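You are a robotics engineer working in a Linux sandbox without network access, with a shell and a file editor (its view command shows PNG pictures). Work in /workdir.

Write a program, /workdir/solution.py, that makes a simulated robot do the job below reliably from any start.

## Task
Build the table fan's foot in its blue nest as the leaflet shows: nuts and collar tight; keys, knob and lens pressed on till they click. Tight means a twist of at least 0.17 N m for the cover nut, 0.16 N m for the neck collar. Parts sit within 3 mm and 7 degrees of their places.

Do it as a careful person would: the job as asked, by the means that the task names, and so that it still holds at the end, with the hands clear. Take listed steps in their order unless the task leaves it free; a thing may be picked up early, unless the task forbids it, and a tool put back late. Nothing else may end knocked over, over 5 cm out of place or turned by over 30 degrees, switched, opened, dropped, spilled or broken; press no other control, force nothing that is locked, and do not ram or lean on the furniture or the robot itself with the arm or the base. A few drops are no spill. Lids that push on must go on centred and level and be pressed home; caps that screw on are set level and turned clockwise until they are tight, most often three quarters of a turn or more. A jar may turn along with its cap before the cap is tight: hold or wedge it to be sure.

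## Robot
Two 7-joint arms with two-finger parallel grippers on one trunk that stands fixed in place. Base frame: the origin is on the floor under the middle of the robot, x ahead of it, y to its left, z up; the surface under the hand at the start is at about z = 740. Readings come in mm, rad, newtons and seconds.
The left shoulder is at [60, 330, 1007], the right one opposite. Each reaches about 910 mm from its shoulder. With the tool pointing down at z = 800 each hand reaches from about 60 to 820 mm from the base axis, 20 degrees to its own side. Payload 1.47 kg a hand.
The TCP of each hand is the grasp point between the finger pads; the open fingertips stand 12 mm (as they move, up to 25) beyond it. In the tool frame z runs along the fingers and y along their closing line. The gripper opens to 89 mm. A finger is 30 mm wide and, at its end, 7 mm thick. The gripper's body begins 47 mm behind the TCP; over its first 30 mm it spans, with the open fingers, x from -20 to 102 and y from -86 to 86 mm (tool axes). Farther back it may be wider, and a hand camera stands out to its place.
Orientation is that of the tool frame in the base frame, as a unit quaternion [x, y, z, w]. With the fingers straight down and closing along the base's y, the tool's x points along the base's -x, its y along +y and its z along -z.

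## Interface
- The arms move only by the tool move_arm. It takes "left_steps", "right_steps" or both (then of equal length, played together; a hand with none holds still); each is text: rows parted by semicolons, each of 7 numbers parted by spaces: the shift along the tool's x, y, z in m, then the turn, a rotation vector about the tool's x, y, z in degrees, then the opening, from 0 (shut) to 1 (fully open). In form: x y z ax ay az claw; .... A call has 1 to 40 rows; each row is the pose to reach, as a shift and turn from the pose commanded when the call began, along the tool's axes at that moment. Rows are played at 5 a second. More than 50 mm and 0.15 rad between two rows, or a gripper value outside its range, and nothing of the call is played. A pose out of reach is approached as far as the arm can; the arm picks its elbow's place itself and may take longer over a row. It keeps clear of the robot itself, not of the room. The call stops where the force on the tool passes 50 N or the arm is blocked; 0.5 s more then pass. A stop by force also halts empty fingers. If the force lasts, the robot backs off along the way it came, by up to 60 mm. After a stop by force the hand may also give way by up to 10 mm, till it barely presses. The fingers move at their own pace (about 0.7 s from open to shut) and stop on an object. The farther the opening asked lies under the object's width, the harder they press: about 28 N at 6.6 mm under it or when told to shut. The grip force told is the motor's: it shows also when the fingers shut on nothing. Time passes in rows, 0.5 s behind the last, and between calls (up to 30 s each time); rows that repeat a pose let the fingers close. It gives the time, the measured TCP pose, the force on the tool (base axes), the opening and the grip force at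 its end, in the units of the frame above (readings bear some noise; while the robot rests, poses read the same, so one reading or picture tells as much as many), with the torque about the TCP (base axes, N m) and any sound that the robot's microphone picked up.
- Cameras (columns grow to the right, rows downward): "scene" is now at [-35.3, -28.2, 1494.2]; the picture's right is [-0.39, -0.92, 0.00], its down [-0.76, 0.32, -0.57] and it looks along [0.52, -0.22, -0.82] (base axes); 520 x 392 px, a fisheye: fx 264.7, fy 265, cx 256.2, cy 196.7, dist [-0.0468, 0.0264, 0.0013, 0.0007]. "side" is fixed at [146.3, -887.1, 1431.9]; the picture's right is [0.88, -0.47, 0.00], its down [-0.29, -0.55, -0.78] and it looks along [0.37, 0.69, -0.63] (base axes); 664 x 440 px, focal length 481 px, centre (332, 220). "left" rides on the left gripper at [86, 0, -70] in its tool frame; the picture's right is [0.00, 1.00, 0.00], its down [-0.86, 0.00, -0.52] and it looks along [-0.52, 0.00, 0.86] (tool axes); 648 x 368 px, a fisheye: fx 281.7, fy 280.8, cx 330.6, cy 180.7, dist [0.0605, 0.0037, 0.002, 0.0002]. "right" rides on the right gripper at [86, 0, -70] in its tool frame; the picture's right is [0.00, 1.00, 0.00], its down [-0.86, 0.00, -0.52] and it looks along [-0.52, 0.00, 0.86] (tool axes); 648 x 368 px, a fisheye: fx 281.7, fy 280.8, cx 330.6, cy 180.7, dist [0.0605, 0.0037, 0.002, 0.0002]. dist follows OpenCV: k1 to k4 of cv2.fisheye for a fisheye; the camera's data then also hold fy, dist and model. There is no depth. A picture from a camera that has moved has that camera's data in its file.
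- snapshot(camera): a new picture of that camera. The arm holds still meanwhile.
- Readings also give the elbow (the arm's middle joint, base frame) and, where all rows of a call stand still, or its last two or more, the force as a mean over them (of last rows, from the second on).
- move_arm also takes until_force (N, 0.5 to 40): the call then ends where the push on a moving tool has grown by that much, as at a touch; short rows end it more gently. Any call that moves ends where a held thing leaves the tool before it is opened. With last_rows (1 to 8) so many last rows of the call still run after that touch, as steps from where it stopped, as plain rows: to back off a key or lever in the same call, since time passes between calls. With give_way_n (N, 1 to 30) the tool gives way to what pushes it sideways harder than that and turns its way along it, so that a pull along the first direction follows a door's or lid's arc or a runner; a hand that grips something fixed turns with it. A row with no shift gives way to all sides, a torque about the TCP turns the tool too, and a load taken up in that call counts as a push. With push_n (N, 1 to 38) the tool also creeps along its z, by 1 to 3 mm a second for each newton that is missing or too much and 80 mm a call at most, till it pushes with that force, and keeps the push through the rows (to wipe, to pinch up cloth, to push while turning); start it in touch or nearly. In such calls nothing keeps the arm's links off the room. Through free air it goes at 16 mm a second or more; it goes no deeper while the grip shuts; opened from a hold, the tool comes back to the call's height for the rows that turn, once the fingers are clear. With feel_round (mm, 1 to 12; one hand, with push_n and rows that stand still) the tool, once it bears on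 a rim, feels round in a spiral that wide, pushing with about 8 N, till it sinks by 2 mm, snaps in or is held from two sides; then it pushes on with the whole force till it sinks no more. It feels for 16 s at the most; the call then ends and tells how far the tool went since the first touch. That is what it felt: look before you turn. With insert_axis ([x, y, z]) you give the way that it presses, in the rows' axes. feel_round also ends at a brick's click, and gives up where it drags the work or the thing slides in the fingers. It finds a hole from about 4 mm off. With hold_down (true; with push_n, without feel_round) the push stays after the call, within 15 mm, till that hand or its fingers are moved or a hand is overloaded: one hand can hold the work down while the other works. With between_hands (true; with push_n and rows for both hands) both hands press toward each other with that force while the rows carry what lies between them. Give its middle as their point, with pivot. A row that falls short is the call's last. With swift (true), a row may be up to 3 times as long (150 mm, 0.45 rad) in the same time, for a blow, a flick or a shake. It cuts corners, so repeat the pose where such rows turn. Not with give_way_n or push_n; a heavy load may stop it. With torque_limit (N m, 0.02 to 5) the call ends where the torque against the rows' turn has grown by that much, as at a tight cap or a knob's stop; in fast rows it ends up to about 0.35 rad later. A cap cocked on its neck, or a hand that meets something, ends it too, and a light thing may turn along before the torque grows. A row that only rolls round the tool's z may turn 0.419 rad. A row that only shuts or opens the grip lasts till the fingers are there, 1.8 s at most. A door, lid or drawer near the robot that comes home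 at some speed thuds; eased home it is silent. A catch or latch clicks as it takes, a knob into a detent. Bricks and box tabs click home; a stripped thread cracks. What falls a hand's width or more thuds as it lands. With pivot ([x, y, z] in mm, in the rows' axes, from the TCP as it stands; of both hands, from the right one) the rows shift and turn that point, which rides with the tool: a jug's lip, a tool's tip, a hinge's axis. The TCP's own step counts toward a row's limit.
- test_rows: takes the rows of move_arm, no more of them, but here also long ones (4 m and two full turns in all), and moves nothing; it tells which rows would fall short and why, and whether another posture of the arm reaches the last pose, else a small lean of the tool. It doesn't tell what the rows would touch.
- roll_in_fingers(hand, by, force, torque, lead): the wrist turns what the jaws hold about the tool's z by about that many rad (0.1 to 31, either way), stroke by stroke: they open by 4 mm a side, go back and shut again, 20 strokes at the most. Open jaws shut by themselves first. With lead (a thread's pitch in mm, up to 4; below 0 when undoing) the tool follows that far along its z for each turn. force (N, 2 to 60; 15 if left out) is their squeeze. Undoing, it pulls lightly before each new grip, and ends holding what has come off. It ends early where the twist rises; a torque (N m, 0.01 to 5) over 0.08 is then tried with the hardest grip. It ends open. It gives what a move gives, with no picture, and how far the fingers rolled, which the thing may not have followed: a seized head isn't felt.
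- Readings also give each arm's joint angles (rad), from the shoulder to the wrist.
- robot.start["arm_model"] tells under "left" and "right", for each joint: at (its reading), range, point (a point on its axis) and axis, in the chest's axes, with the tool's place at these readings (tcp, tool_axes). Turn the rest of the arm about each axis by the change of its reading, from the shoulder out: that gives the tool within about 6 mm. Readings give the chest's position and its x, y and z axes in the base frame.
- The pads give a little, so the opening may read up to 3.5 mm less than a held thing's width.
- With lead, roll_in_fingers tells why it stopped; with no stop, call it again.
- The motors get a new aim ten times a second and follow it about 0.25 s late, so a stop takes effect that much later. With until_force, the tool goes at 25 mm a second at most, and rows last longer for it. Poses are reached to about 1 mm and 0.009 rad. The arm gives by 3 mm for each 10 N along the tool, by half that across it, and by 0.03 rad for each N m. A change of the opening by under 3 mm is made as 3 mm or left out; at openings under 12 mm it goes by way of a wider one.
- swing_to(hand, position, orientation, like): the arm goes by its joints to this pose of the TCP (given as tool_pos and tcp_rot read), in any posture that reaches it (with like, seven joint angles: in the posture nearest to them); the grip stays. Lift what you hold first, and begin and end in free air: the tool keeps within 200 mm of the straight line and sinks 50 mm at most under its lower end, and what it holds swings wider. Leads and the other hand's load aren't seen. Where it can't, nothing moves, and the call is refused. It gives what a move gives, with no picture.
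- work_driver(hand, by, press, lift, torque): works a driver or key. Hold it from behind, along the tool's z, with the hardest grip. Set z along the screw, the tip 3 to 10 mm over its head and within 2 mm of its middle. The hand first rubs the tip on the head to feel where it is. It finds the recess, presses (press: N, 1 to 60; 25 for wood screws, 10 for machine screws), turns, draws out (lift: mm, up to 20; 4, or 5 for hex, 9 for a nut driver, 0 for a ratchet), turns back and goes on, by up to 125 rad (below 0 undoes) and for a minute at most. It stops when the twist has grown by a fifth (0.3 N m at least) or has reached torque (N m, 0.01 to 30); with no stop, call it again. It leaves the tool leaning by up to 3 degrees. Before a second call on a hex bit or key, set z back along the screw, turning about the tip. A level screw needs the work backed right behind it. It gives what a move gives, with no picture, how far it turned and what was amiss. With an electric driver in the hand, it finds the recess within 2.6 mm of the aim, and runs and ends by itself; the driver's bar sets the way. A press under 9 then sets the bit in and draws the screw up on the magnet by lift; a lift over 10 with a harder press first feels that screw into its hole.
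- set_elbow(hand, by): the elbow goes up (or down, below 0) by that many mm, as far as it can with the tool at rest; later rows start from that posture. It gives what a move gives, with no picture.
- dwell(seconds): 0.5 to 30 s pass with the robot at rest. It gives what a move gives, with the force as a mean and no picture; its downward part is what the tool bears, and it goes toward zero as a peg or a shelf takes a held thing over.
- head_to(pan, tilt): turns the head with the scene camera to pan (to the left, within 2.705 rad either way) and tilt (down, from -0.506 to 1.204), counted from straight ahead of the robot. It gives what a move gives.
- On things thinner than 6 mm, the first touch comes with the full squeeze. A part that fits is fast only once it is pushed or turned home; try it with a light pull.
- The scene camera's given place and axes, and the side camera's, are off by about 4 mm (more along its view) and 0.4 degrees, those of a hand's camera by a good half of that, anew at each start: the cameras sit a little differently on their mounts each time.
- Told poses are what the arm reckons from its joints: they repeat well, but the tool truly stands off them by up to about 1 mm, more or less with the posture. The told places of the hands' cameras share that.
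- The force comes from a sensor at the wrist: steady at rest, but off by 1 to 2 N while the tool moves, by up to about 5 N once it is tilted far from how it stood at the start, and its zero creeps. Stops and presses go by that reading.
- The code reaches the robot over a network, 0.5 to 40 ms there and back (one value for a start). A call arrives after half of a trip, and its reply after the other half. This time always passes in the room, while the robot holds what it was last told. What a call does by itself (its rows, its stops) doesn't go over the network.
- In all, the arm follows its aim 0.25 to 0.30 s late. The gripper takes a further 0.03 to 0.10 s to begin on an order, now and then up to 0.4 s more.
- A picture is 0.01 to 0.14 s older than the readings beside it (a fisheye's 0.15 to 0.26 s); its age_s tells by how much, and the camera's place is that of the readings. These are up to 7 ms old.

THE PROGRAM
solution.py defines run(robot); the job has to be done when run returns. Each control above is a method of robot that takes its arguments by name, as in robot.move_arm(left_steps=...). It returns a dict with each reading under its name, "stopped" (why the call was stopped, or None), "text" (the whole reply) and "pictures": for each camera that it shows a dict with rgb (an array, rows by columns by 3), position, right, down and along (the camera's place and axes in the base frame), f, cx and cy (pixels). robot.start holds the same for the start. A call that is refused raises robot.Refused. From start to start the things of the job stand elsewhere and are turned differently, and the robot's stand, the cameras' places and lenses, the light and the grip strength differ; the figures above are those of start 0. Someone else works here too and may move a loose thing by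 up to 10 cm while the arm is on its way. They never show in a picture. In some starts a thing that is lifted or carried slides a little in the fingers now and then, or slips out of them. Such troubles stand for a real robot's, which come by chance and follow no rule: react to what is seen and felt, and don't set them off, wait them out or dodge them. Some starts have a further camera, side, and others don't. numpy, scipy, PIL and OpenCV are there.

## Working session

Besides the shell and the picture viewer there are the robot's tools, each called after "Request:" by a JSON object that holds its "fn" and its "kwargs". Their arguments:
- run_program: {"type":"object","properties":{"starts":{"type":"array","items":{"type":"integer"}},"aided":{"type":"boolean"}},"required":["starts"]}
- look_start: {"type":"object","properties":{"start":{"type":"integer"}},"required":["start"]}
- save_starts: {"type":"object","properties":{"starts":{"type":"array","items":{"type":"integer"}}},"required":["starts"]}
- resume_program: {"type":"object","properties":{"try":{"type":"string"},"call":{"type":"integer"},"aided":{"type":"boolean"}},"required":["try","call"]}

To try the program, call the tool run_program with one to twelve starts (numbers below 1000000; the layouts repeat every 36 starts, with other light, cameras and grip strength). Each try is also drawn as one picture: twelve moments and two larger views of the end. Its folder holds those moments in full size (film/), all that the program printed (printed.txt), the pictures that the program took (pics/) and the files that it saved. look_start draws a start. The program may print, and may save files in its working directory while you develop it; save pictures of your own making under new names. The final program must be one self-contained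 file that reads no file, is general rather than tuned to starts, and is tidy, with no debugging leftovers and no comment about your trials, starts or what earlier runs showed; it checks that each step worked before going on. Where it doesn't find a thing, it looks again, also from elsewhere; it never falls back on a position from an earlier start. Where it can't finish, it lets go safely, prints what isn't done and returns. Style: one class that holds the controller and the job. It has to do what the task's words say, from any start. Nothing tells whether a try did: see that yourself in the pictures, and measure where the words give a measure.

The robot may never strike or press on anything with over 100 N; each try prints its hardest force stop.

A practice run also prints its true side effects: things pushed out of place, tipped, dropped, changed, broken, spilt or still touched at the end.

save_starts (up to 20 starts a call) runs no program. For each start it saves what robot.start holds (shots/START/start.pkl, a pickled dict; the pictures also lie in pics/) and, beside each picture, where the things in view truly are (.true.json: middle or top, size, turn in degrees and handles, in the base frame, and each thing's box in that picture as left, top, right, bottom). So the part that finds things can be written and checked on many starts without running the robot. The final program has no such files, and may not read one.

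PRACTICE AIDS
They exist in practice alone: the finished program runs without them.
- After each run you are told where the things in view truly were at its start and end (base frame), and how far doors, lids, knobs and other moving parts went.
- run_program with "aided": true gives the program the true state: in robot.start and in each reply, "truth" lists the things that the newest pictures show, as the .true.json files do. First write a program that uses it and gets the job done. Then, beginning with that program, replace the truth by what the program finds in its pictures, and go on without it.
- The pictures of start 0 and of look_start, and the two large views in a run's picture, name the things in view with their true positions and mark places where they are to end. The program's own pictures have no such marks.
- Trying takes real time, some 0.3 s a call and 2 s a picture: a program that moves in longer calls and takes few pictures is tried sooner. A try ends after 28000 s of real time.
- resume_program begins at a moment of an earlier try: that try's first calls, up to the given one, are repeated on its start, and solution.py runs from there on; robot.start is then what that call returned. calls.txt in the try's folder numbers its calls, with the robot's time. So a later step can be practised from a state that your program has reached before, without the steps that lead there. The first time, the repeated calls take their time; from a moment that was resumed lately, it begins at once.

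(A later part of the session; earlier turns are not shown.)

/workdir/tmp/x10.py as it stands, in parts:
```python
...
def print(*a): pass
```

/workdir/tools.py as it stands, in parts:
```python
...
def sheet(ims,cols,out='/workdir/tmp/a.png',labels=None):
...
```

Request:
{"fn": "run_program", "kwargs": {"starts": [155,156,157,158,159,160,161,162,163,164,165,166]}}

```text
start 155: the program ran to its end; ended at 1755 s after 905 calls; force stops 0; side effects: none; picture: runs/042_start155/film.png
truly, at the start (base frame, mm): iron weight middle [528.0, 258.0, 750.0], turned -95.0 degrees; iron weight middle [650.0, -45.0, 750.0], turned 130.0 degrees; run capacitor middle [410.0, 319.0, 756.0], turned 146.0 degrees; terminal block middle [729.0, -49.0, 749.0], turned 69.0 degrees; speed switch middle [417.0, 135.0, 764.0], turned 78.0 degrees; clockwork timer middle [516.0, 165.0, 766.0], turned -122.0 degrees; pilot lamp middle [605.0, 166.0, 763.0], turned 38.0 degrees; top cover middle [686.0, -392.0, 770.0], turned -91.0 degrees; trim ring middle [525.0, -285.0, 744.0], turned 167.0 degrees; neck tube middle [698.0, -242.0, 775.0], turned -1.0 degrees; cover nut middle [405.0, -130.0, 746.0], turned 175.0 degrees; cover nut middle [584.0, 373.0, 746.0], turned 74.0 degrees; piano key middle [568.0, 102.0, 747.0], turned 158.0 degrees; piano key middle [711.0, 160.0, 747.0], turned 139.0 degrees; piano key middle [640.0, -121.0, 747.0], turned 153.0 degrees; piano key middle [384.0, -253.0, 747.0], turned -38.0 degrees
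truly, at the end (base frame, mm): iron weight middle [571.0, -32.0, 766.0], turned -105.0 degrees; iron weight middle [570.0, -168.0, 766.0], turned 141.0 degrees; run capacitor middle [573.0, -100.0, 772.0], turned 90.0 degrees; terminal block middle [529.0, -48.0, 765.0], turned 90.0 degrees; speed switch middle [493.0, -66.0, 780.0], turned -90.0 degrees; clockwork timer middle [498.0, -162.0, 782.0], turned 180.0 degrees; pilot lamp middle [531.0, -108.0, 779.0], turned 19.0 degrees; top cover middle [535.0, -101.0, 786.0], turned -90.0 degrees; trim ring middle [498.0, -163.0, 798.0], turned 178.0 degrees; neck tube middle [573.0, -101.0, 829.0], turned 9.0 degrees; cover nut middle [571.0, -32.0, 800.0], turned 162.0 degrees; cover nut middle [571.0, -168.0, 800.0], turned 27.0 degrees; piano key middle [493.0, -33.0, 803.0], turned -90.0 degrees; piano key middle [493.0, -55.0, 803.0], turned -90.0 degrees; piano key middle [493.0, -77.0, 803.0], turned 90.0 degrees; piano key middle [493.0, -99.0, 803.0], turned 90.0 degrees

start 156: the program ran to its end; ended at 1854 s after 986 calls; force stops 0; side effects: none; picture: runs/042_start156/film.png
truly, at the start (base frame, mm): iron weight middle [402.0, 342.0, 750.0], turned -114.0 degrees; iron weight middle [747.0, 361.0, 750.0], turned 11.0 degrees; run capacitor middle [525.0, 325.0, 756.0], turned 135.0 degrees; terminal block middle [408.0, 440.0, 749.0], turned 118.0 degrees; speed switch middle [755.0, 44.0, 764.0], turned -81.0 degrees; clockwork timer middle [728.0, 139.0, 766.0], turned 167.0 degrees; pilot lamp middle [435.0, 283.0, 763.0], turned 72.0 degrees; top cover middle [670.0, -238.0, 770.0], turned -90.0 degrees; trim ring middle [420.0, -331.0, 744.0], turned 93.0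 degrees; neck tube middle [554.0, -242.0, 775.0], turned -16.0 degrees; cover nut middle [705.0, 279.0, 746.0], turned 54.0 degrees; cover nut middle [503.0, 479.0, 746.0], turned 151.0 degrees; piano key middle [649.0, -69.0, 747.0], turned 138.0 degrees; piano key middle [505.0, -119.0, 747.0], turned 34.0 degrees; piano key middle [389.0, 66.0, 747.0], turned -41.0 degrees; piano key middle [451.0, -145.0, 747.0], turned -124.0 degrees
truly, at the end (base frame, mm): iron weight middle [571.0, 117.0, 766.0], turned -137.0 degrees; iron weight middle [571.0, -18.0, 766.0], turned -45.0 degrees; run capacitor middle [573.0, 49.0, 772.0], turned -90.0 degrees; terminal block middle [530.0, 102.0, 765.0], turned 90.0 degrees; speed switch middle [493.0, 83.0, 780.0], turned -90.0 degrees; clockwork timer middle [499.0, -13.0, 782.0], turned -90.0 degrees; pilot lamp middle [531.0, 41.0, 779.0], turned 48.0 degrees; top cover middle [535.0, 49.0, 786.0], turned -90.0 degrees; trim ring middle [499.0, -13.0, 798.0], turned 133.0 degrees; neck tube middle [573.0, 49.0, 829.0], turned 14.0 degrees; cover nut middle [571.0, -18.0, 800.0], turned 9.0 degrees; cover nut middle [571.0, 118.0, 800.0], turned 95.0 degrees; piano key middle [493.0, 116.0, 803.0], turned -90.0 degrees; piano key middle [493.0, 94.0, 803.0], turned 90.0 degrees; piano key middle [493.0, 72.0, 803.0], turned -90.0 degrees; piano key middle [493.0, 50.0, 803.0], turned -90.0 degrees
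Trying again: the weight is not between the fingers
Trying again: the weight slipped out
Trying again: the capacitor slipped out
Trying again: the terminal block has slid in the fingers
Trying again: the terminal block has slid in the fingers

start 157: the program ran to its end; ended at 1945 s after 959 calls; force stops 0; side effects: none; picture: runs/042_start157/film.png
truly, at the start (base frame, mm): iron weight middle [771.0, 53.0, 750.0], turned -26.0 degrees; iron weight middle [732.0, -108.0, 750.0], turned -33.0 degrees; run capacitor middle [719.0, 283.0, 756.0], turned -156.0 degrees; terminal block middle [469.0, 89.0, 749.0], turned -110.0 degrees; speed switch middle [792.0, 256.0, 764.0], turned 104.0 degrees; clockwork timer middle [482.0, 306.0, 766.0], turned -170.0 degrees; pilot lamp middle [529.0, 95.0, 763.0], turned 169.0 degrees; top cover middle [713.0, -367.0, 770.0], turned -4.0 degrees; trim ring middle [511.0, -352.0, 744.0], turned 161.0 degrees; neck tube middle [528.0, -220.0, 775.0], turned 110.0 degrees; cover nut middle [555.0, 279.0, 746.0], turned -26.0 degrees; cover nut middle [561.0, 159.0, 746.0], turned 48.0 degrees; piano key middle [707.0, -238.0, 747.0], turned 47.0 degrees; piano key middle [439.0, 28.0, 747.0], turned -23.0 degrees; piano key middle [549.0, -431.0, 747.0], turned 154.0 degrees; piano key middle [488.0, 194.0, 747.0], turned 54.0 degrees
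truly, at the end (base frame, mm): iron weight middle [620.0, -118.0, 766.0], turned -67.0 degrees; iron weight middle [622.0, 18.0, 766.0], turned -23.0 degrees; run capacitor middle [623.0, -50.0, 772.0], turned 90.0 degrees; terminal block middle [579.0, 2.0, 765.0], turned -90.0 degrees; speed switch middle [543.0, -16.0, 780.0], turned -90.0 degrees; clockwork timer middle [548.0, -112.0, 782.0], turned 180.0 degrees; pilot lamp middle [581.0, -58.0, 779.0], turned -142.0 degrees; top cover middle [585.0, -51.0, 786.0], turned -90.0 degrees; trim ring middle [549.0, -112.0, 798.0], turned -179.0 degrees; neck tube middle [623.0, -51.0, 829.0], turned 130.0 degrees; cover nut middle [621.0, -118.0, 800.0], turned -91.0 degrees; cover nut middle [621.0, 18.0, 800.0], turned 19.0 degrees; piano key middle [543.0, 17.0, 803.0], turned 91.0 degrees; piano key middle [543.0, -5.0, 803.0], turned -90.0 degrees; piano key middle [543.0, -27.0, 803.0], turned -90.0 degrees; piano key middle [543.0, -49.0, 803.0], turned 90.0 degrees

start 158: the program ran to its end; ended at 1804 s after 952 calls; force stops 0; side effects: none; picture: runs/042_start158/film.png
truly, at the start (base frame, mm): iron weight middle [771.0, 216.0, 750.0], turned -134.0 degrees; iron weight middle [780.0, 464.0, 750.0], turned 89.0 degrees; run capacitor middle [433.0, 457.0, 756.0], turned -163.0 degrees; terminal block middle [567.0, 464.0, 749.0], turned 100.0 degrees; speed switch middle [542.0, 354.0, 764.0], turned -86.0 degrees; clockwork timer middle [752.0, 323.0, 766.0], turned -142.0 degrees; pilot lamp middle [827.0, 484.0, 763.0], turned -68.0 degrees; top cover middle [642.0, -238.0, 770.0], turned -103.0 degrees; trim ring middle [489.0, -123.0, 744.0], turned 80.0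 degrees; neck tube middle [782.0, -3.0, 775.0], turned 133.0 degrees; cover nut middle [455.0, 244.0, 746.0], turned -150.0 degrees; cover nut middle [636.0, 325.0, 746.0], turned -141.0 degrees; piano key middle [690.0, 219.0, 747.0], turned 91.0 degrees; piano key middle [578.0, -62.0, 747.0], turned 176.0 degrees; piano key middle [715.0, 29.0, 747.0], turned 157.0 degrees; piano key middle [436.0, 166.0, 747.0], turned -4.0 degrees
truly, at the end (base frame, mm): iron weight middle [621.0, 32.0, 766.0], turned -155.0 degrees; iron weight middle [622.0, 168.0, 766.0], turned 58.0 degrees; run capacitor middle [623.0, 100.0, 772.0], turned 90.0 degrees; terminal block middle [579.0, 152.0, 765.0], turned 90.0 degrees; speed switch middle [543.0, 134.0, 780.0], turned -91.0 degrees; clockwork timer middle [549.0, 38.0, 782.0], turned 180.0 degrees; pilot lamp middle [581.0, 92.0, 779.0], turned -96.0 degrees; top cover middle [585.0, 100.0, 786.0], turned -90.0 degrees; trim ring middle [548.0, 38.0, 798.0], turned 90.0 degrees; neck tube middle [623.0, 100.0, 829.0], turned 132.0 degrees; cover nut middle [621.0, 32.0, 800.0], turned 147.0 degrees; cover nut middle [621.0, 168.0, 800.0], turned 180.0 degrees; piano key middle [543.0, 167.0, 803.0], turned -90.0 degrees; piano key middle [543.0, 145.0, 803.0], turned 90.0 degrees; piano key middle [543.0, 123.0, 803.0], turned 89.0 degrees; piano key middle [543.0, 101.0, 803.0], turned -90.0 degrees
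Trying again: the cover is not between the fingers

start 159: the program ran to its end; ended at 2396 s after 1337 calls; force stops 0; side effects: none; picture: runs/042_start159/film.png
truly, at the start (base frame, mm): iron weight middle [443.0, -70.0, 750.0], turned -131.0 degrees; iron weight middle [723.0, 32.0, 750.0], turned 13.0 degrees; run capacitor middle [617.0, 228.0, 756.0], turned -64.0 degrees; terminal block middle [711.0, 216.0, 749.0], turned 30.0 degrees; speed switch middle [822.0, 326.0, 764.0], turned 172.0 degrees; clockwork timer middle [524.0, 167.0, 766.0], turned -55.0 degrees; pilot lamp middle [667.0, 190.0, 763.0], turned 123.0 degrees; top cover middle [730.0, -340.0, 770.0], turned -84.0 degrees; trim ring middle [545.0, -406.0, 744.0], turned 120.0 degrees; neck tube middle [740.0, -164.0, 775.0], turned 52.0 degrees; cover nut middle [795.0, 211.0, 746.0], turned -53.0 degrees; cover nut middle [585.0, 363.0, 746.0], turned 159.0 degrees; piano key middle [566.0, 238.0, 747.0], turned 58.0 degrees; piano key middle [475.0, -230.0, 747.0], turned -142.0 degrees; piano key middle [719.0, 95.0, 747.0], turned -110.0 degrees; piano key middle [769.0, -62.0, 747.0], turned -33.0 degrees
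truly, at the end (base frame, mm): iron weight middle [622.0, 18.0, 766.0], turned -149.0 degrees; iron weight middle [621.0, -118.0, 766.0], turned -7.0 degrees; run capacitor middle [623.0, -50.0, 772.0], turned -90.0 degrees; terminal block middle [579.0, 2.0, 765.0], turned -90.0 degrees; speed switch middle [543.0, -16.0, 780.0], turned -90.0 degrees; clockwork timer middle [548.0, -112.0, 782.0], turned 0.0 degrees; pilot lamp middle [581.0, -58.0, 779.0], turned 94.0 degrees; top cover middle [584.0, -50.0, 786.0], turned -90.0 degrees; trim ring middle [548.0, -112.0, 798.0], turned 150.0 degrees; neck tube middle [622.0, -50.0, 829.0], turned 71.0 degrees; cover nut middle [621.0, -118.0, 800.0], turned -110.0 degrees; cover nut middle [621.0, 18.0, 800.0], turned 125.0 degrees; piano key middle [543.0, 17.0, 803.0], turned -91.0 degrees; piano key middle [543.0, -5.0, 803.0], turned -90.0 degrees; piano key middle [543.0, -27.0, 803.0], turned 89.0 degrees; piano key middle [543.0, -49.0, 803.0], turned 89.0 degrees
Trying again: the weight has slid in the fingers
Trying again: the weight has slid in the fingers
Trying again: the weight has slid in the fingers
Trying again: the switch slipped out
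Trying again: the red key has slid in the fingers
Trying again: the nut is not between the fingers

start 160: the program ran to its end; ended at 1845 s after 1073 calls; force stops 0; side effects: none; picture: runs/042_start160/film.png
truly, at the start (base frame, mm): iron weight middle [682.0, -196.0, 750.0], turned 123.0 degrees; iron weight middle [436.0, 230.0, 750.0], turned 8.0 degrees; run capacitor middle [667.0, -10.0, 756.0], turned -58.0 degrees; terminal block middle [517.0, 351.0, 749.0], turned 110.0 degrees; speed switch middle [433.0, 328.0, 764.0], turned -62.0 degrees; clockwork timer middle [526.0, 465.0, 766.0], turned 80.0 degrees; pilot lamp middle [682.0, 211.0, 763.0], turned 70.0 degrees; top cover middle [717.0, -351.0, 770.0], turned -11.0 degrees; trim ring middle [450.0, -285.0, 744.0], turned 76.0 degrees; neck tube middle [505.0, -389.0, 775.0], turned 140.0 degrees; cover nut middle [419.0, 89.0, 746.0], turned 21.0 degrees; cover nut middle [647.0, 254.0, 746.0], turned -67.0 degrees; piano key middle [484.0, 147.0, 747.0], turned -15.0 degrees; piano key middle [636.0, 142.0, 747.0], turned 59.0 degrees; piano key middle [406.0, -149.0, 747.0], turned 156.0 degrees; piano key middle [576.0, 116.0, 747.0], turned -141.0 degrees
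truly, at the end (base frame, mm): iron weight middle [571.0, -118.0, 766.0], turned 133.0 degrees; iron weight middle [571.0, 17.0, 766.0], turned -1.0 degrees; run capacitor middle [573.0, -50.0, 772.0], turned -90.0 degrees; terminal block middle [529.0, 2.0, 765.0], turned 89.0 degrees; speed switch middle [493.0, -16.0, 780.0], turned -90.0 degrees; clockwork timer middle [498.0, -113.0, 782.0], turned 0.0 degrees; pilot lamp middle [531.0, -58.0, 779.0], turned 40.0 degrees; top cover middle [536.0, -50.0, 786.0], turned -90.0 degrees; trim ring middle [499.0, -112.0, 798.0], turned 96.0 degrees; neck tube middle [573.0, -50.0, 829.0], turned 168.0 degrees; cover nut middle [571.0, 18.0, 800.0], turned 25.0 degrees; cover nut middle [571.0, -118.0, 800.0], turned -128.0 degrees; piano key middle [493.0, 17.0, 803.0], turned -91.0 degrees; piano key middle [493.0, -5.0, 803.0], turned -90.0 degrees; piano key middle [493.0, -27.0, 803.0], turned 90.0 degrees; piano key middle [492.0, -49.0, 803.0], turned 90.0 degrees
Trying again: the terminal block did not go in

start 161: the program ran to its end; ended at 1750 s after 892 calls; force stops 0; side effects: none; picture: runs/042_start161/film.png
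truly, at the start (base frame, mm): iron weight middle [637.0, 197.0, 750.0], turned -106.0 degrees; iron weight middle [743.0, 226.0, 750.0], turned 37.0 degrees; run capacitor middle [575.0, 357.0, 756.0], turned 175.0 degrees; terminal block middle [729.0, 335.0, 749.0], turned -93.0 degrees; speed switch middle [667.0, 480.0, 764.0], turned 67.0 degrees; clockwork timer middle [481.0, 452.0, 766.0], turned 90.0 degrees; pilot lamp middle [722.0, 154.0, 763.0], turned -164.0 degrees; top cover middle [670.0, -275.0, 770.0], turned -90.0 degrees; trim ring middle [461.0, -144.0, 744.0], turned 86.0 degrees; neck tube middle [584.0, -449.0, 775.0], turned 11.0 degrees; cover nut middle [555.0, 260.0, 746.0], turned -6.0 degrees; cover nut middle [494.0, 217.0, 746.0], turned -123.0 degrees; piano key middle [509.0, -292.0, 747.0], turned 52.0 degrees; piano key middle [489.0, 320.0, 747.0], turned -113.0 degrees; piano key middle [745.0, -85.0, 747.0], turned -162.0 degrees; piano key middle [749.0, 29.0, 747.0], turned -135.0 degrees
truly, at the end (base frame, mm): iron weight middle [621.0, 68.0, 766.0], turned -116.0 degrees; iron weight middle [621.0, -68.0, 766.0], turned -1.0 degrees; run capacitor middle [623.0, 0.0, 772.0], turned 90.0 degrees; terminal block middle [579.0, 52.0, 765.0], turned -90.0 degrees; speed switch middle [543.0, 34.0, 780.0], turned -90.0 degrees; clockwork timer middle [548.0, -62.0, 782.0], turned 90.0 degrees; pilot lamp middle [581.0, -8.0, 779.0], turned 175.0 degrees; top cover middle [585.0, 0.0, 786.0], turned -90.0 degrees; trim ring middle [548.0, -62.0, 798.0], turned 67.0 degrees; neck tube middle [623.0, 0.0, 829.0], turned 51.0 degrees; cover nut middle [621.0, -68.0, 800.0], turned -54.0 degrees; cover nut middle [621.0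, 68.0, 800.0], turned -147.0 degrees; piano key middle [543.0, 67.0, 803.0], turned 90.0 degrees; piano key middle [543.0, 45.0, 803.0], turned 90.0 degrees; piano key middle [543.0, 23.0, 803.0], turned -90.0 degrees; piano key middle [543.0, 1.0, 803.0], turned 90.0 degrees
Trying again: the weight is not between the fingers

start 162: the program ran to its end; ended at 1686 s after 900 calls; force stops 0; side effects: none; picture: runs/042_start162/film.png
truly, at the start (base frame, mm): iron weight middle [558.0, 432.0, 750.0], turned 98.0 degrees; iron weight middle [782.0, -44.0, 750.0], turned 162.0 degrees; run capacitor middle [451.0, -44.0, 756.0], turned 89.0 degrees; terminal block middle [606.0, 136.0, 749.0], turned 131.0 degrees; speed switch middle [422.0, 291.0, 764.0], turned -85.0 degrees; clockwork timer middle [657.0, 419.0, 766.0], turned -22.0 degrees; pilot lamp middle [760.0, 190.0, 763.0], turned 117.0 degrees; top cover middle [733.0, -312.0, 770.0], turned 108.0 degrees; trim ring middle [517.0, -230.0, 744.0], turned -68.0 degrees; neck tube middle [459.0, -467.0, 775.0], turned 161.0 degrees; cover nut middle [473.0, 199.0, 746.0], turned 69.0 degrees; cover nut middle [447.0, 39.0, 746.0], turned 134.0 degrees; piano key middle [710.0, 231.0, 747.0], turned -179.0 degrees; piano key middle [494.0, 146.0, 747.0], turned -139.0 degrees; piano key middle [597.0, -231.0, 747.0], turned 55.0 degrees; piano key middle [448.0, -235.0, 747.0], turned -43.0 degrees
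truly, at the end (base frame, mm): iron weight middle [622.0, 18.0, 766.0], turned 70.0 degrees; iron weight middle [621.0, -118.0, 766.0], turned 162.0 degrees; run capacitor middle [623.0, -51.0, 772.0], turned 90.0 degrees; terminal block middle [579.0, 2.0, 765.0], turned 90.0 degrees; speed switch middle [543.0, -16.0, 780.0], turned -90.0 degrees; clockwork timer middle [548.0, -112.0, 782.0], turned 0.0 degrees; pilot lamp middle [581.0, -58.0, 779.0], turned 75.0 degrees; top cover middle [585.0, -50.0, 786.0], turned -90.0 degrees; trim ring middle [549.0, -112.0, 798.0], turned -68.0 degrees; neck tube middle [623.0, -50.0, 829.0], turned -149.0 degrees; cover nut middle [621.0, 18.0, 800.0], turned 33.0 degrees; cover nut middle [621.0, -118.0, 800.0], turned 95.0 degrees; piano key middle [543.0, 17.0, 803.0], turned 90.0 degrees; piano key middle [543.0, -5.0, 803.0], turned 89.0 degrees; piano key middle [543.0, -27.0, 803.0], turned 90.0 degrees; piano key middle [543.0, -49.0, 803.0], turned 90.0 degrees

start 163: the program ran to its end; ended at 2096 s after 1110 calls; force stops 0; side effects: none; picture: runs/042_start163/film.png
truly, at the start (base frame, mm): iron weight middle [394.0, 315.0, 750.0], turned -64.0 degrees; iron weight middle [712.0, 216.0, 750.0], turned -106.0 degrees; run capacitor middle [657.0, -217.0, 756.0], turned 179.0 degrees; terminal block middle [387.0, 43.0, 749.0], turned 157.0 degrees; speed switch middle [601.0, 149.0, 764.0], turned -7.0 degrees; clockwork timer middle [446.0, 144.0, 766.0], turned 82.0 degrees; pilot lamp middle [602.0, 232.0, 763.0], turned -81.0 degrees; top cover middle [685.0, -431.0, 770.0], turned -138.0 degrees; trim ring middle [498.0, -487.0, 744.0], turned -121.0 degrees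; neck tube middle [382.0, -417.0, 775.0], turned -125.0 degrees; cover nut middle [462.0, -194.0, 746.0], turned 117.0 degrees; cover nut middle [715.0, 343.0, 746.0], turned -162.0 degrees; piano key middle [366.0, -10.0, 747.0], turned 87.0 degrees; piano key middle [375.0, 174.0, 747.0], turned -60.0 degrees; piano key middle [353.0, -280.0, 747.0], turned 85.0 degrees; piano key middle [664.0, -21.0, 747.0], turned 110.0 degrees
truly, at the end (base frame, mm): iron weight middle [571.0, -118.0, 766.0], turned -104.0 degrees; iron weight middle [571.0, 18.0, 766.0], turned -120.0 degrees; run capacitor middle [573.0, -50.0, 772.0], turned -91.0 degrees; terminal block middle [529.0, 2.0, 765.0], turned 90.0 degrees; speed switch middle [492.0, -16.0, 780.0], turned -90.0 degrees; clockwork timer middle [498.0, -112.0, 782.0], turned 0.0 degrees; pilot lamp middle [531.0, -58.0, 779.0], turned -112.0 degrees; top cover middle [535.0, -50.0, 786.0], turned -90.0 degrees; trim ring middle [499.0, -111.0, 798.0], turned -71.0 degrees; neck tube middle [573.0, -50.0, 829.0], turned -75.0 degrees; cover nut middle [571.0, -118.0, 800.0], turned 161.0 degrees; cover nut middle [571.0, 18.0, 800.0], turned 158.0 degrees; piano key middle [492.0, 17.0, 803.0], turned 90.0 degrees; piano key middle [492.0, -5.0, 803.0], turned -91.0 degrees; piano key middle [492.0, -27.0, 803.0], turned -90.0 degrees; piano key middle [492.0, -49.0, 803.0], turned -90.0 degrees
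Trying again: the terminal block slipped out
Trying again: the nut slipped out
Trying again: the yellow key slipped out

start 164: the program ran to its end; ended at 1886 s after 1009 calls; force stops 0; side effects: none; picture: runs/042_start164/film.png
truly, at the start (base frame, mm): iron weight middle [799.0, 287.0, 750.0], turned 66.0 degrees; iron weight middle [679.0, 214.0, 750.0], turned -43.0 degrees; run capacitor middle [656.0, 99.0, 756.0], turned -3.0 degrees; terminal block middle [715.0, 151.0, 749.0], turned 19.0 degrees; speed switch middle [351.0, 147.0, 764.0], turned 89.0 degrees; clockwork timer middle [489.0, 223.0, 766.0], turned -118.0 degrees; pilot lamp middle [438.0, 309.0, 763.0], turned 49.0 degrees; top cover middle [684.0, -455.0, 770.0], turned -92.0 degrees; trim ring middle [669.0, -140.0, 744.0], turned -165.0 degrees; neck tube middle [496.0, -339.0, 775.0], turned -86.0 degrees; cover nut middle [530.0, 392.0, 746.0], turned 11.0 degrees; cover nut middle [664.0, 52.0, 746.0], turned 102.0 degrees; piano key middle [425.0, -273.0, 747.0], turned -60.0 degrees; piano key middle [384.0, -91.0, 747.0], turned 108.0 degrees; piano key middle [673.0, -59.0, 747.0], turned -71.0 degrees; piano key middle [692.0, 0.0, 747.0], turned 125.0 degrees
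truly, at the end (base frame, mm): iron weight middle [571.0, -118.0, 766.0], turned 26.0 degrees; iron weight middle [571.0, 17.0, 766.0], turned -43.0 degrees; run capacitor middle [573.0, -51.0, 772.0], turned -90.0 degrees; terminal block middle [529.0, 1.0, 765.0], turned -90.0 degrees; speed switch middle [493.0, -16.0, 780.0], turned -90.0 degrees; clockwork timer middle [498.0, -112.0, 782.0], turned 180.0 degrees; pilot lamp middle [531.0, -58.0, 779.0], turned 3.0 degrees; top cover middle [536.0, -50.0, 786.0], turned -90.0 degrees; trim ring middle [499.0, -112.0, 798.0], turned -145.0 degrees; neck tube middle [573.0, -50.0, 829.0], turned -57.0 degrees; cover nut middle [571.0, 18.0, 800.0], turned -46.0 degrees; cover nut middle [571.0, -118.0, 800.0], turned 163.0 degrees; piano key middle [493.0, 17.0, 803.0], turned -90.0 degrees; piano key middle [493.0, -5.0, 803.0], turned 90.0 degrees; piano key middle [493.0, -27.0, 803.0], turned -91.0 degrees; piano key middle [493.0, -49.0, 803.0], turned -90.0 degrees

start 165: the program ran to its end; ended at 2540 s after 1611 calls; force stops 0; side effects: none; picture: runs/042_start165/film.png
truly, at the start (base frame, mm): iron weight middle [366.0, 119.0, 750.0], turned -72.0 degrees; iron weight middle [620.0, 115.0, 750.0], turned -40.0 degrees; run capacitor middle [666.0, 287.0, 756.0], turned 30.0 degrees; terminal block middle [477.0, 167.0, 749.0], turned -140.0 degrees; speed switch middle [624.0, -46.0, 764.0], turned -88.0 degrees; clockwork timer middle [586.0, 251.0, 766.0], turned 156.0 degrees; pilot lamp middle [369.0, 205.0, 763.0], turned -67.0 degrees; top cover middle [666.0, -358.0, 770.0], turned -136.0 degrees; trim ring middle [396.0, -326.0, 744.0], turned -147.0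 degrees; neck tube middle [481.0, -297.0, 775.0], turned 33.0 degrees; cover nut middle [382.0, 388.0, 746.0], turned -159.0 degrees; cover nut middle [713.0, 134.0, 746.0], turned -92.0 degrees; piano key middle [326.0, 9.0, 747.0], turned 119.0 degrees; piano key middle [578.0, -188.0, 747.0], turned -86.0 degrees; piano key middle [465.0, -375.0, 747.0], turned -65.0 degrees; piano key middle [541.0, 138.0, 747.0], turned -170.0 degrees
truly, at the end (base frame, mm): iron weight middle [521.0, -118.0, 766.0], turned -81.0 degrees; iron weight middle [521.0, 17.0, 766.0], turned -40.0 degrees; run capacitor middle [523.0, -50.0, 772.0], turned -90.0 degrees; terminal block middle [479.0, 2.0, 765.0], turned -90.0 degrees; speed switch middle [442.0, -16.0, 780.0], turned -90.0 degrees; clockwork timer middle [448.0, -112.0, 782.0], turned 180.0 degrees; pilot lamp middle [481.0, -58.0, 779.0], turned -140.0 degrees; top cover middle [485.0, -50.0, 786.0], turned -90.0 degrees; trim ring middle [449.0, -111.0, 798.0], turned -18.0 degrees; neck tube middle [523.0, -50.0, 829.0], turned 63.0 degrees; cover nut middle [521.0, 18.0, 800.0], turned 173.0 degrees; cover nut middle [521.0, -118.0, 800.0], turned -10.0 degrees; piano key middle [442.0, 17.0, 803.0], turned 91.0 degrees; piano key middle [442.0, -5.0, 803.0], turned -90.0 degrees; piano key middle [442.0, -27.0, 803.0], turned 90.0 degrees; piano key middle [442.0, -49.0, 803.0], turned -90.0 degrees
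Trying again: the lamp did not go in
Trying again: the lamp did not go in
Trying again: the red key has slid in the fingers
Trying again: the timer slipped out
Trying again: the timer has slid in the fingers
Trying again: the nut slipped out

start 166: the program ran to its end; ended at 1853 s after 922 calls; force stops 0; side effects: none; picture: runs/042_start166/film.png
truly, at the start (base frame, mm): iron weight middle [730.0, 200.0, 750.0], turned -43.0 degrees; iron weight middle [464.0, 261.0, 750.0], turned 72.0 degrees; run capacitor middle [478.0, -26.0, 756.0], turned -127.0 degrees; terminal block middle [591.0, 383.0, 749.0], turned 97.0 degrees; speed switch middle [787.0, 356.0, 764.0], turned 167.0 degrees; clockwork timer middle [553.0, 266.0, 766.0], turned -66.0 degrees; pilot lamp middle [661.0, 176.0, 763.0], turned 63.0 degrees; top cover middle [720.0, -320.0, 770.0], turned -79.0 degrees; trim ring middle [738.0, -50.0, 744.0], turned -41.0 degrees; neck tube middle [682.0, -125.0, 775.0], turned -86.0 degrees; cover nut middle [687.0, 278.0, 746.0], turned -4.0 degrees; cover nut middle [484.0, 180.0, 746.0], turned -119.0 degrees; piano key middle [454.0, 35.0, 747.0], turned 24.0 degrees; piano key middle [744.0, 99.0, 747.0], turned 148.0 degrees; piano key middle [579.0, -258.0, 747.0], turned 55.0 degrees; piano key middle [521.0, 345.0, 747.0], turned -159.0 degrees
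truly, at the end (base frame, mm): iron weight middle [621.0, -68.0, 766.0], turned -4.0 degrees; iron weight middle [621.0, 68.0, 766.0], turned 61.0 degrees; run capacitor middle [623.0, 0.0, 772.0], turned -90.0 degrees; terminal block middle [579.0, 52.0, 765.0], turned 90.0 degrees; speed switch middle [543.0, 34.0, 780.0], turned -90.0 degrees; clockwork timer middle [548.0, -62.0, 782.0], turned -90.0 degrees; pilot lamp middle [581.0, -8.0, 779.0], turned 42.0 degrees; top cover middle [585.0, 0.0, 786.0], turned -90.0 degrees; trim ring middle [549.0, -62.0, 798.0], turned -42.0 degrees; neck tube middle [623.0, 0.0, 829.0], turned -56.0 degrees; cover nut middle [621.0, -68.0, 800.0], turned -65.0 degrees; cover nut middle [621.0, 68.0, 800.0], turned -145.0 degrees; piano key middle [543.0, 67.0, 803.0], turned -90.0 degrees; piano key middle [543.0, 45.0, 803.0], turned -91.0 degrees; piano key middle [543.0, 23.0, 803.0], turned 90.0 degrees; piano key middle [543.0, 1.0, 803.0], turned 90.0 degrees
Trying again: the collar is not between the fingers
```

```bash
cd /workdir; cmp solution.py runs/042_start155/solution.py && python3 - <<'EOF'
from tools import *
import glob
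ims=[];L=[]
for d in sorted(glob.glob('/workdir/runs/042*')):
    m=np.array(Image.open(sorted(glob.glob(d+'/film/*.png'))[-1]).convert('RGB'))
    f=m.astype(int); b=(f[...,2]>1.25*f[...,1])&(f[...,2]>1.5*f[...,0])&(f[...,2]>60); b[:160]=0; b[240:]=0; b[:,:230]=0; b[:,410:]=0
    y,x=np.nonzero(b); cx=int((np.percentile(x,2)+np.percentile(x,98))/2); cy=int(np.percentile(y,95))
    ims.append(cv2.resize(m[cy-60:cy+8,cx-45:cx+45],None,fx=4,fy=4,interpolation=cv2.INTER_CUBIC)); L.append(d[-3:])
    print(d[-3:], open(d+'/calls.txt').read().count('roll_in_fingers'), end='; ')
sheet(ims,4,labels=L)
EOF
```

```text
155 12; 156 11; 157 15; 158 11; 159 11; 160 11; 161 11; 162 11; 163 11; 164 11; 165 11; 166 12; 
```

View /workdir/tmp/a.png

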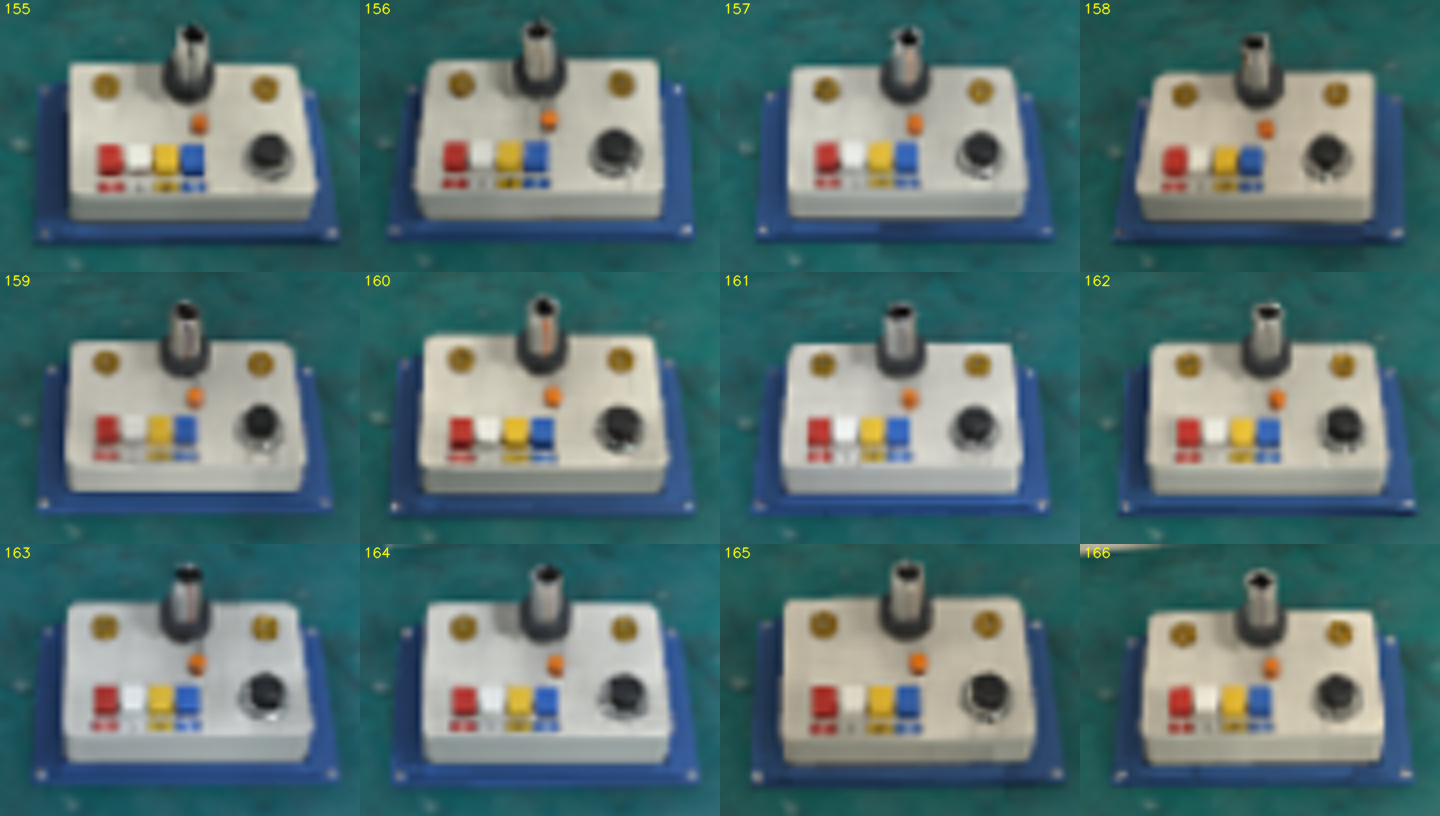

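```bash
cd /workdir && ls -l solution.py && wc -l solution.py && python3 -c "import ast;ast.parse(open('solution.py').read());print('parses')" && md5sum solution.py && find . -path '*042*' -name 'solution*.py' -exec md5sum {} + 2>/dev/null | head; find . -maxdepth 3 -path '*042*' -printf '%TY-%Tm-%Td %TH:%TM %p\n' | sort | head -30; echo; for f in $(find . -path '*042*' -name printed.txt | sort); do echo "== $f"; tail -n 6 "$f"; done
```

```text
-rw-r--r-- 1 agent agent 89468 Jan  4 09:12 solution.py
1818 solution.py
parses
4592f53e285ec87b23980c86cec3866c  solution.py
4592f53e285ec87b23980c86cec3866c  ./runs/042_start156/solution.py
4592f53e285ec87b23980c86cec3866c  ./runs/042_start165/solution.py
4592f53e285ec87b23980c86cec3866c  ./runs/042_start159/solution.py
4592f53e285ec87b23980c86cec3866c  ./runs/042_start155/solution.py
4592f53e285ec87b23980c86cec3866c  ./runs/042_start160/solution.py
4592f53e285ec87b23980c86cec3866c  ./runs/042_start158/solution.py
4592f53e285ec87b23980c86cec3866c  ./runs/042_start161/solution.py
4592f53e285ec87b23980c86cec3866c  ./runs/042_start164/solution.py
4592f53e285ec87b23980c86cec3866c  ./runs/042_start162/solution.py
4592f53e285ec87b23980c86cec3866c  ./runs/042_start157/solution.py
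1970-01-01 00:00 ./runs/042_start155/calls.txt
1970-01-01 00:00 ./runs/042_start155/film.png
1970-01-01 00:00 ./runs/042_start156/calls.txt
1970-01-01 00:00 ./runs/042_start156/film.png
1970-01-01 00:00 ./runs/042_start157/calls.txt
1970-01-01 00:00 ./runs/042_start157/film.png
1970-01-01 00:00 ./runs/042_start158/calls.txt
1970-01-01 00:00 ./runs/042_start158/film.png
1970-01-01 00:00 ./runs/042_start159/calls.txt
1970-01-01 00:00 ./runs/042_start159/film.png
1970-01-01 00:00 ./runs/042_start160/calls.txt
1970-01-01 00:00 ./runs/042_start160/film.png
1970-01-01 00:00 ./runs/042_start161/calls.txt
1970-01-01 00:00 ./runs/042_start161/film.png
1970-01-01 00:00 ./runs/042_start162/calls.txt
1970-01-01 00:00 ./runs/042_start162/film.png
1970-01-01 00:00 ./runs/042_start163/calls.txt
1970-01-01 00:00 ./runs/042_start163/film.png
1970-01-01 00:00 ./runs/042_start164/calls.txt
1970-01-01 00:00 ./runs/042_start164/film.png
1970-01-01 00:00 ./runs/042_start165/calls.txt
1970-01-01 00:00 ./runs/042_start165/film.png
1970-01-01 00:00 ./runs/042_start166/calls.txt
1970-01-01 00:00 ./runs/042_start166/film.png
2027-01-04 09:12 ./runs/042_start157/printed.txt
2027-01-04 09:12 ./runs/042_start157/solution.py
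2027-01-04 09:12 ./runs/042_start158/solution.py
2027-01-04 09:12 ./runs/042_start159/solution.py
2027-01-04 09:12 ./runs/042_start160/solution.py
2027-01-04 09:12 ./runs/042_start161/solution.py

== ./runs/042_start155/printed.txt
== ./runs/042_start156/printed.txt
Trying again: the weight is not between the fingers
Trying again: the weight slipped out
Trying again: the capacitor slipped out
Trying again: the terminal block has slid in the fingers
Trying again: the terminal block has slid in the fingers
== ./runs/042_start157/printed.txt
== ./runs/042_start158/printed.txt
Trying again: the cover is not between the fingers
== ./runs/042_start159/printed.txt
Trying again: the weight has slid in the fingers
Trying again: the weight has slid in the fingers
Trying again: the weight has slid in the fingers
Trying again: the switch slipped out
Trying again: the red key has slid in the fingers
Trying again: the nut is not between the fingers
== ./runs/042_start160/printed.txt
Trying again: the terminal block did not go in
== ./runs/042_start161/printed.txt
Trying again: the weight is not between the fingers
== ./runs/042_start162/printed.txt
== ./runs/042_start163/printed.txt
Trying again: the terminal block slipped out
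Trying again: the nut slipped out
Trying again: the yellow key slipped out
== ./runs/042_start164/printed.txt
== ./runs/042_start165/printed.txt
Trying again: the lamp did not go in
Trying again: the lamp did not go in
Trying again: the red key has slid in the fingers
Trying again: the timer slipped out
Trying again: the timer has slid in the fingers
Trying again: the nut slipped out
== ./runs/042_start166/printed.txt
Trying again: the collar is not between the fingers
```

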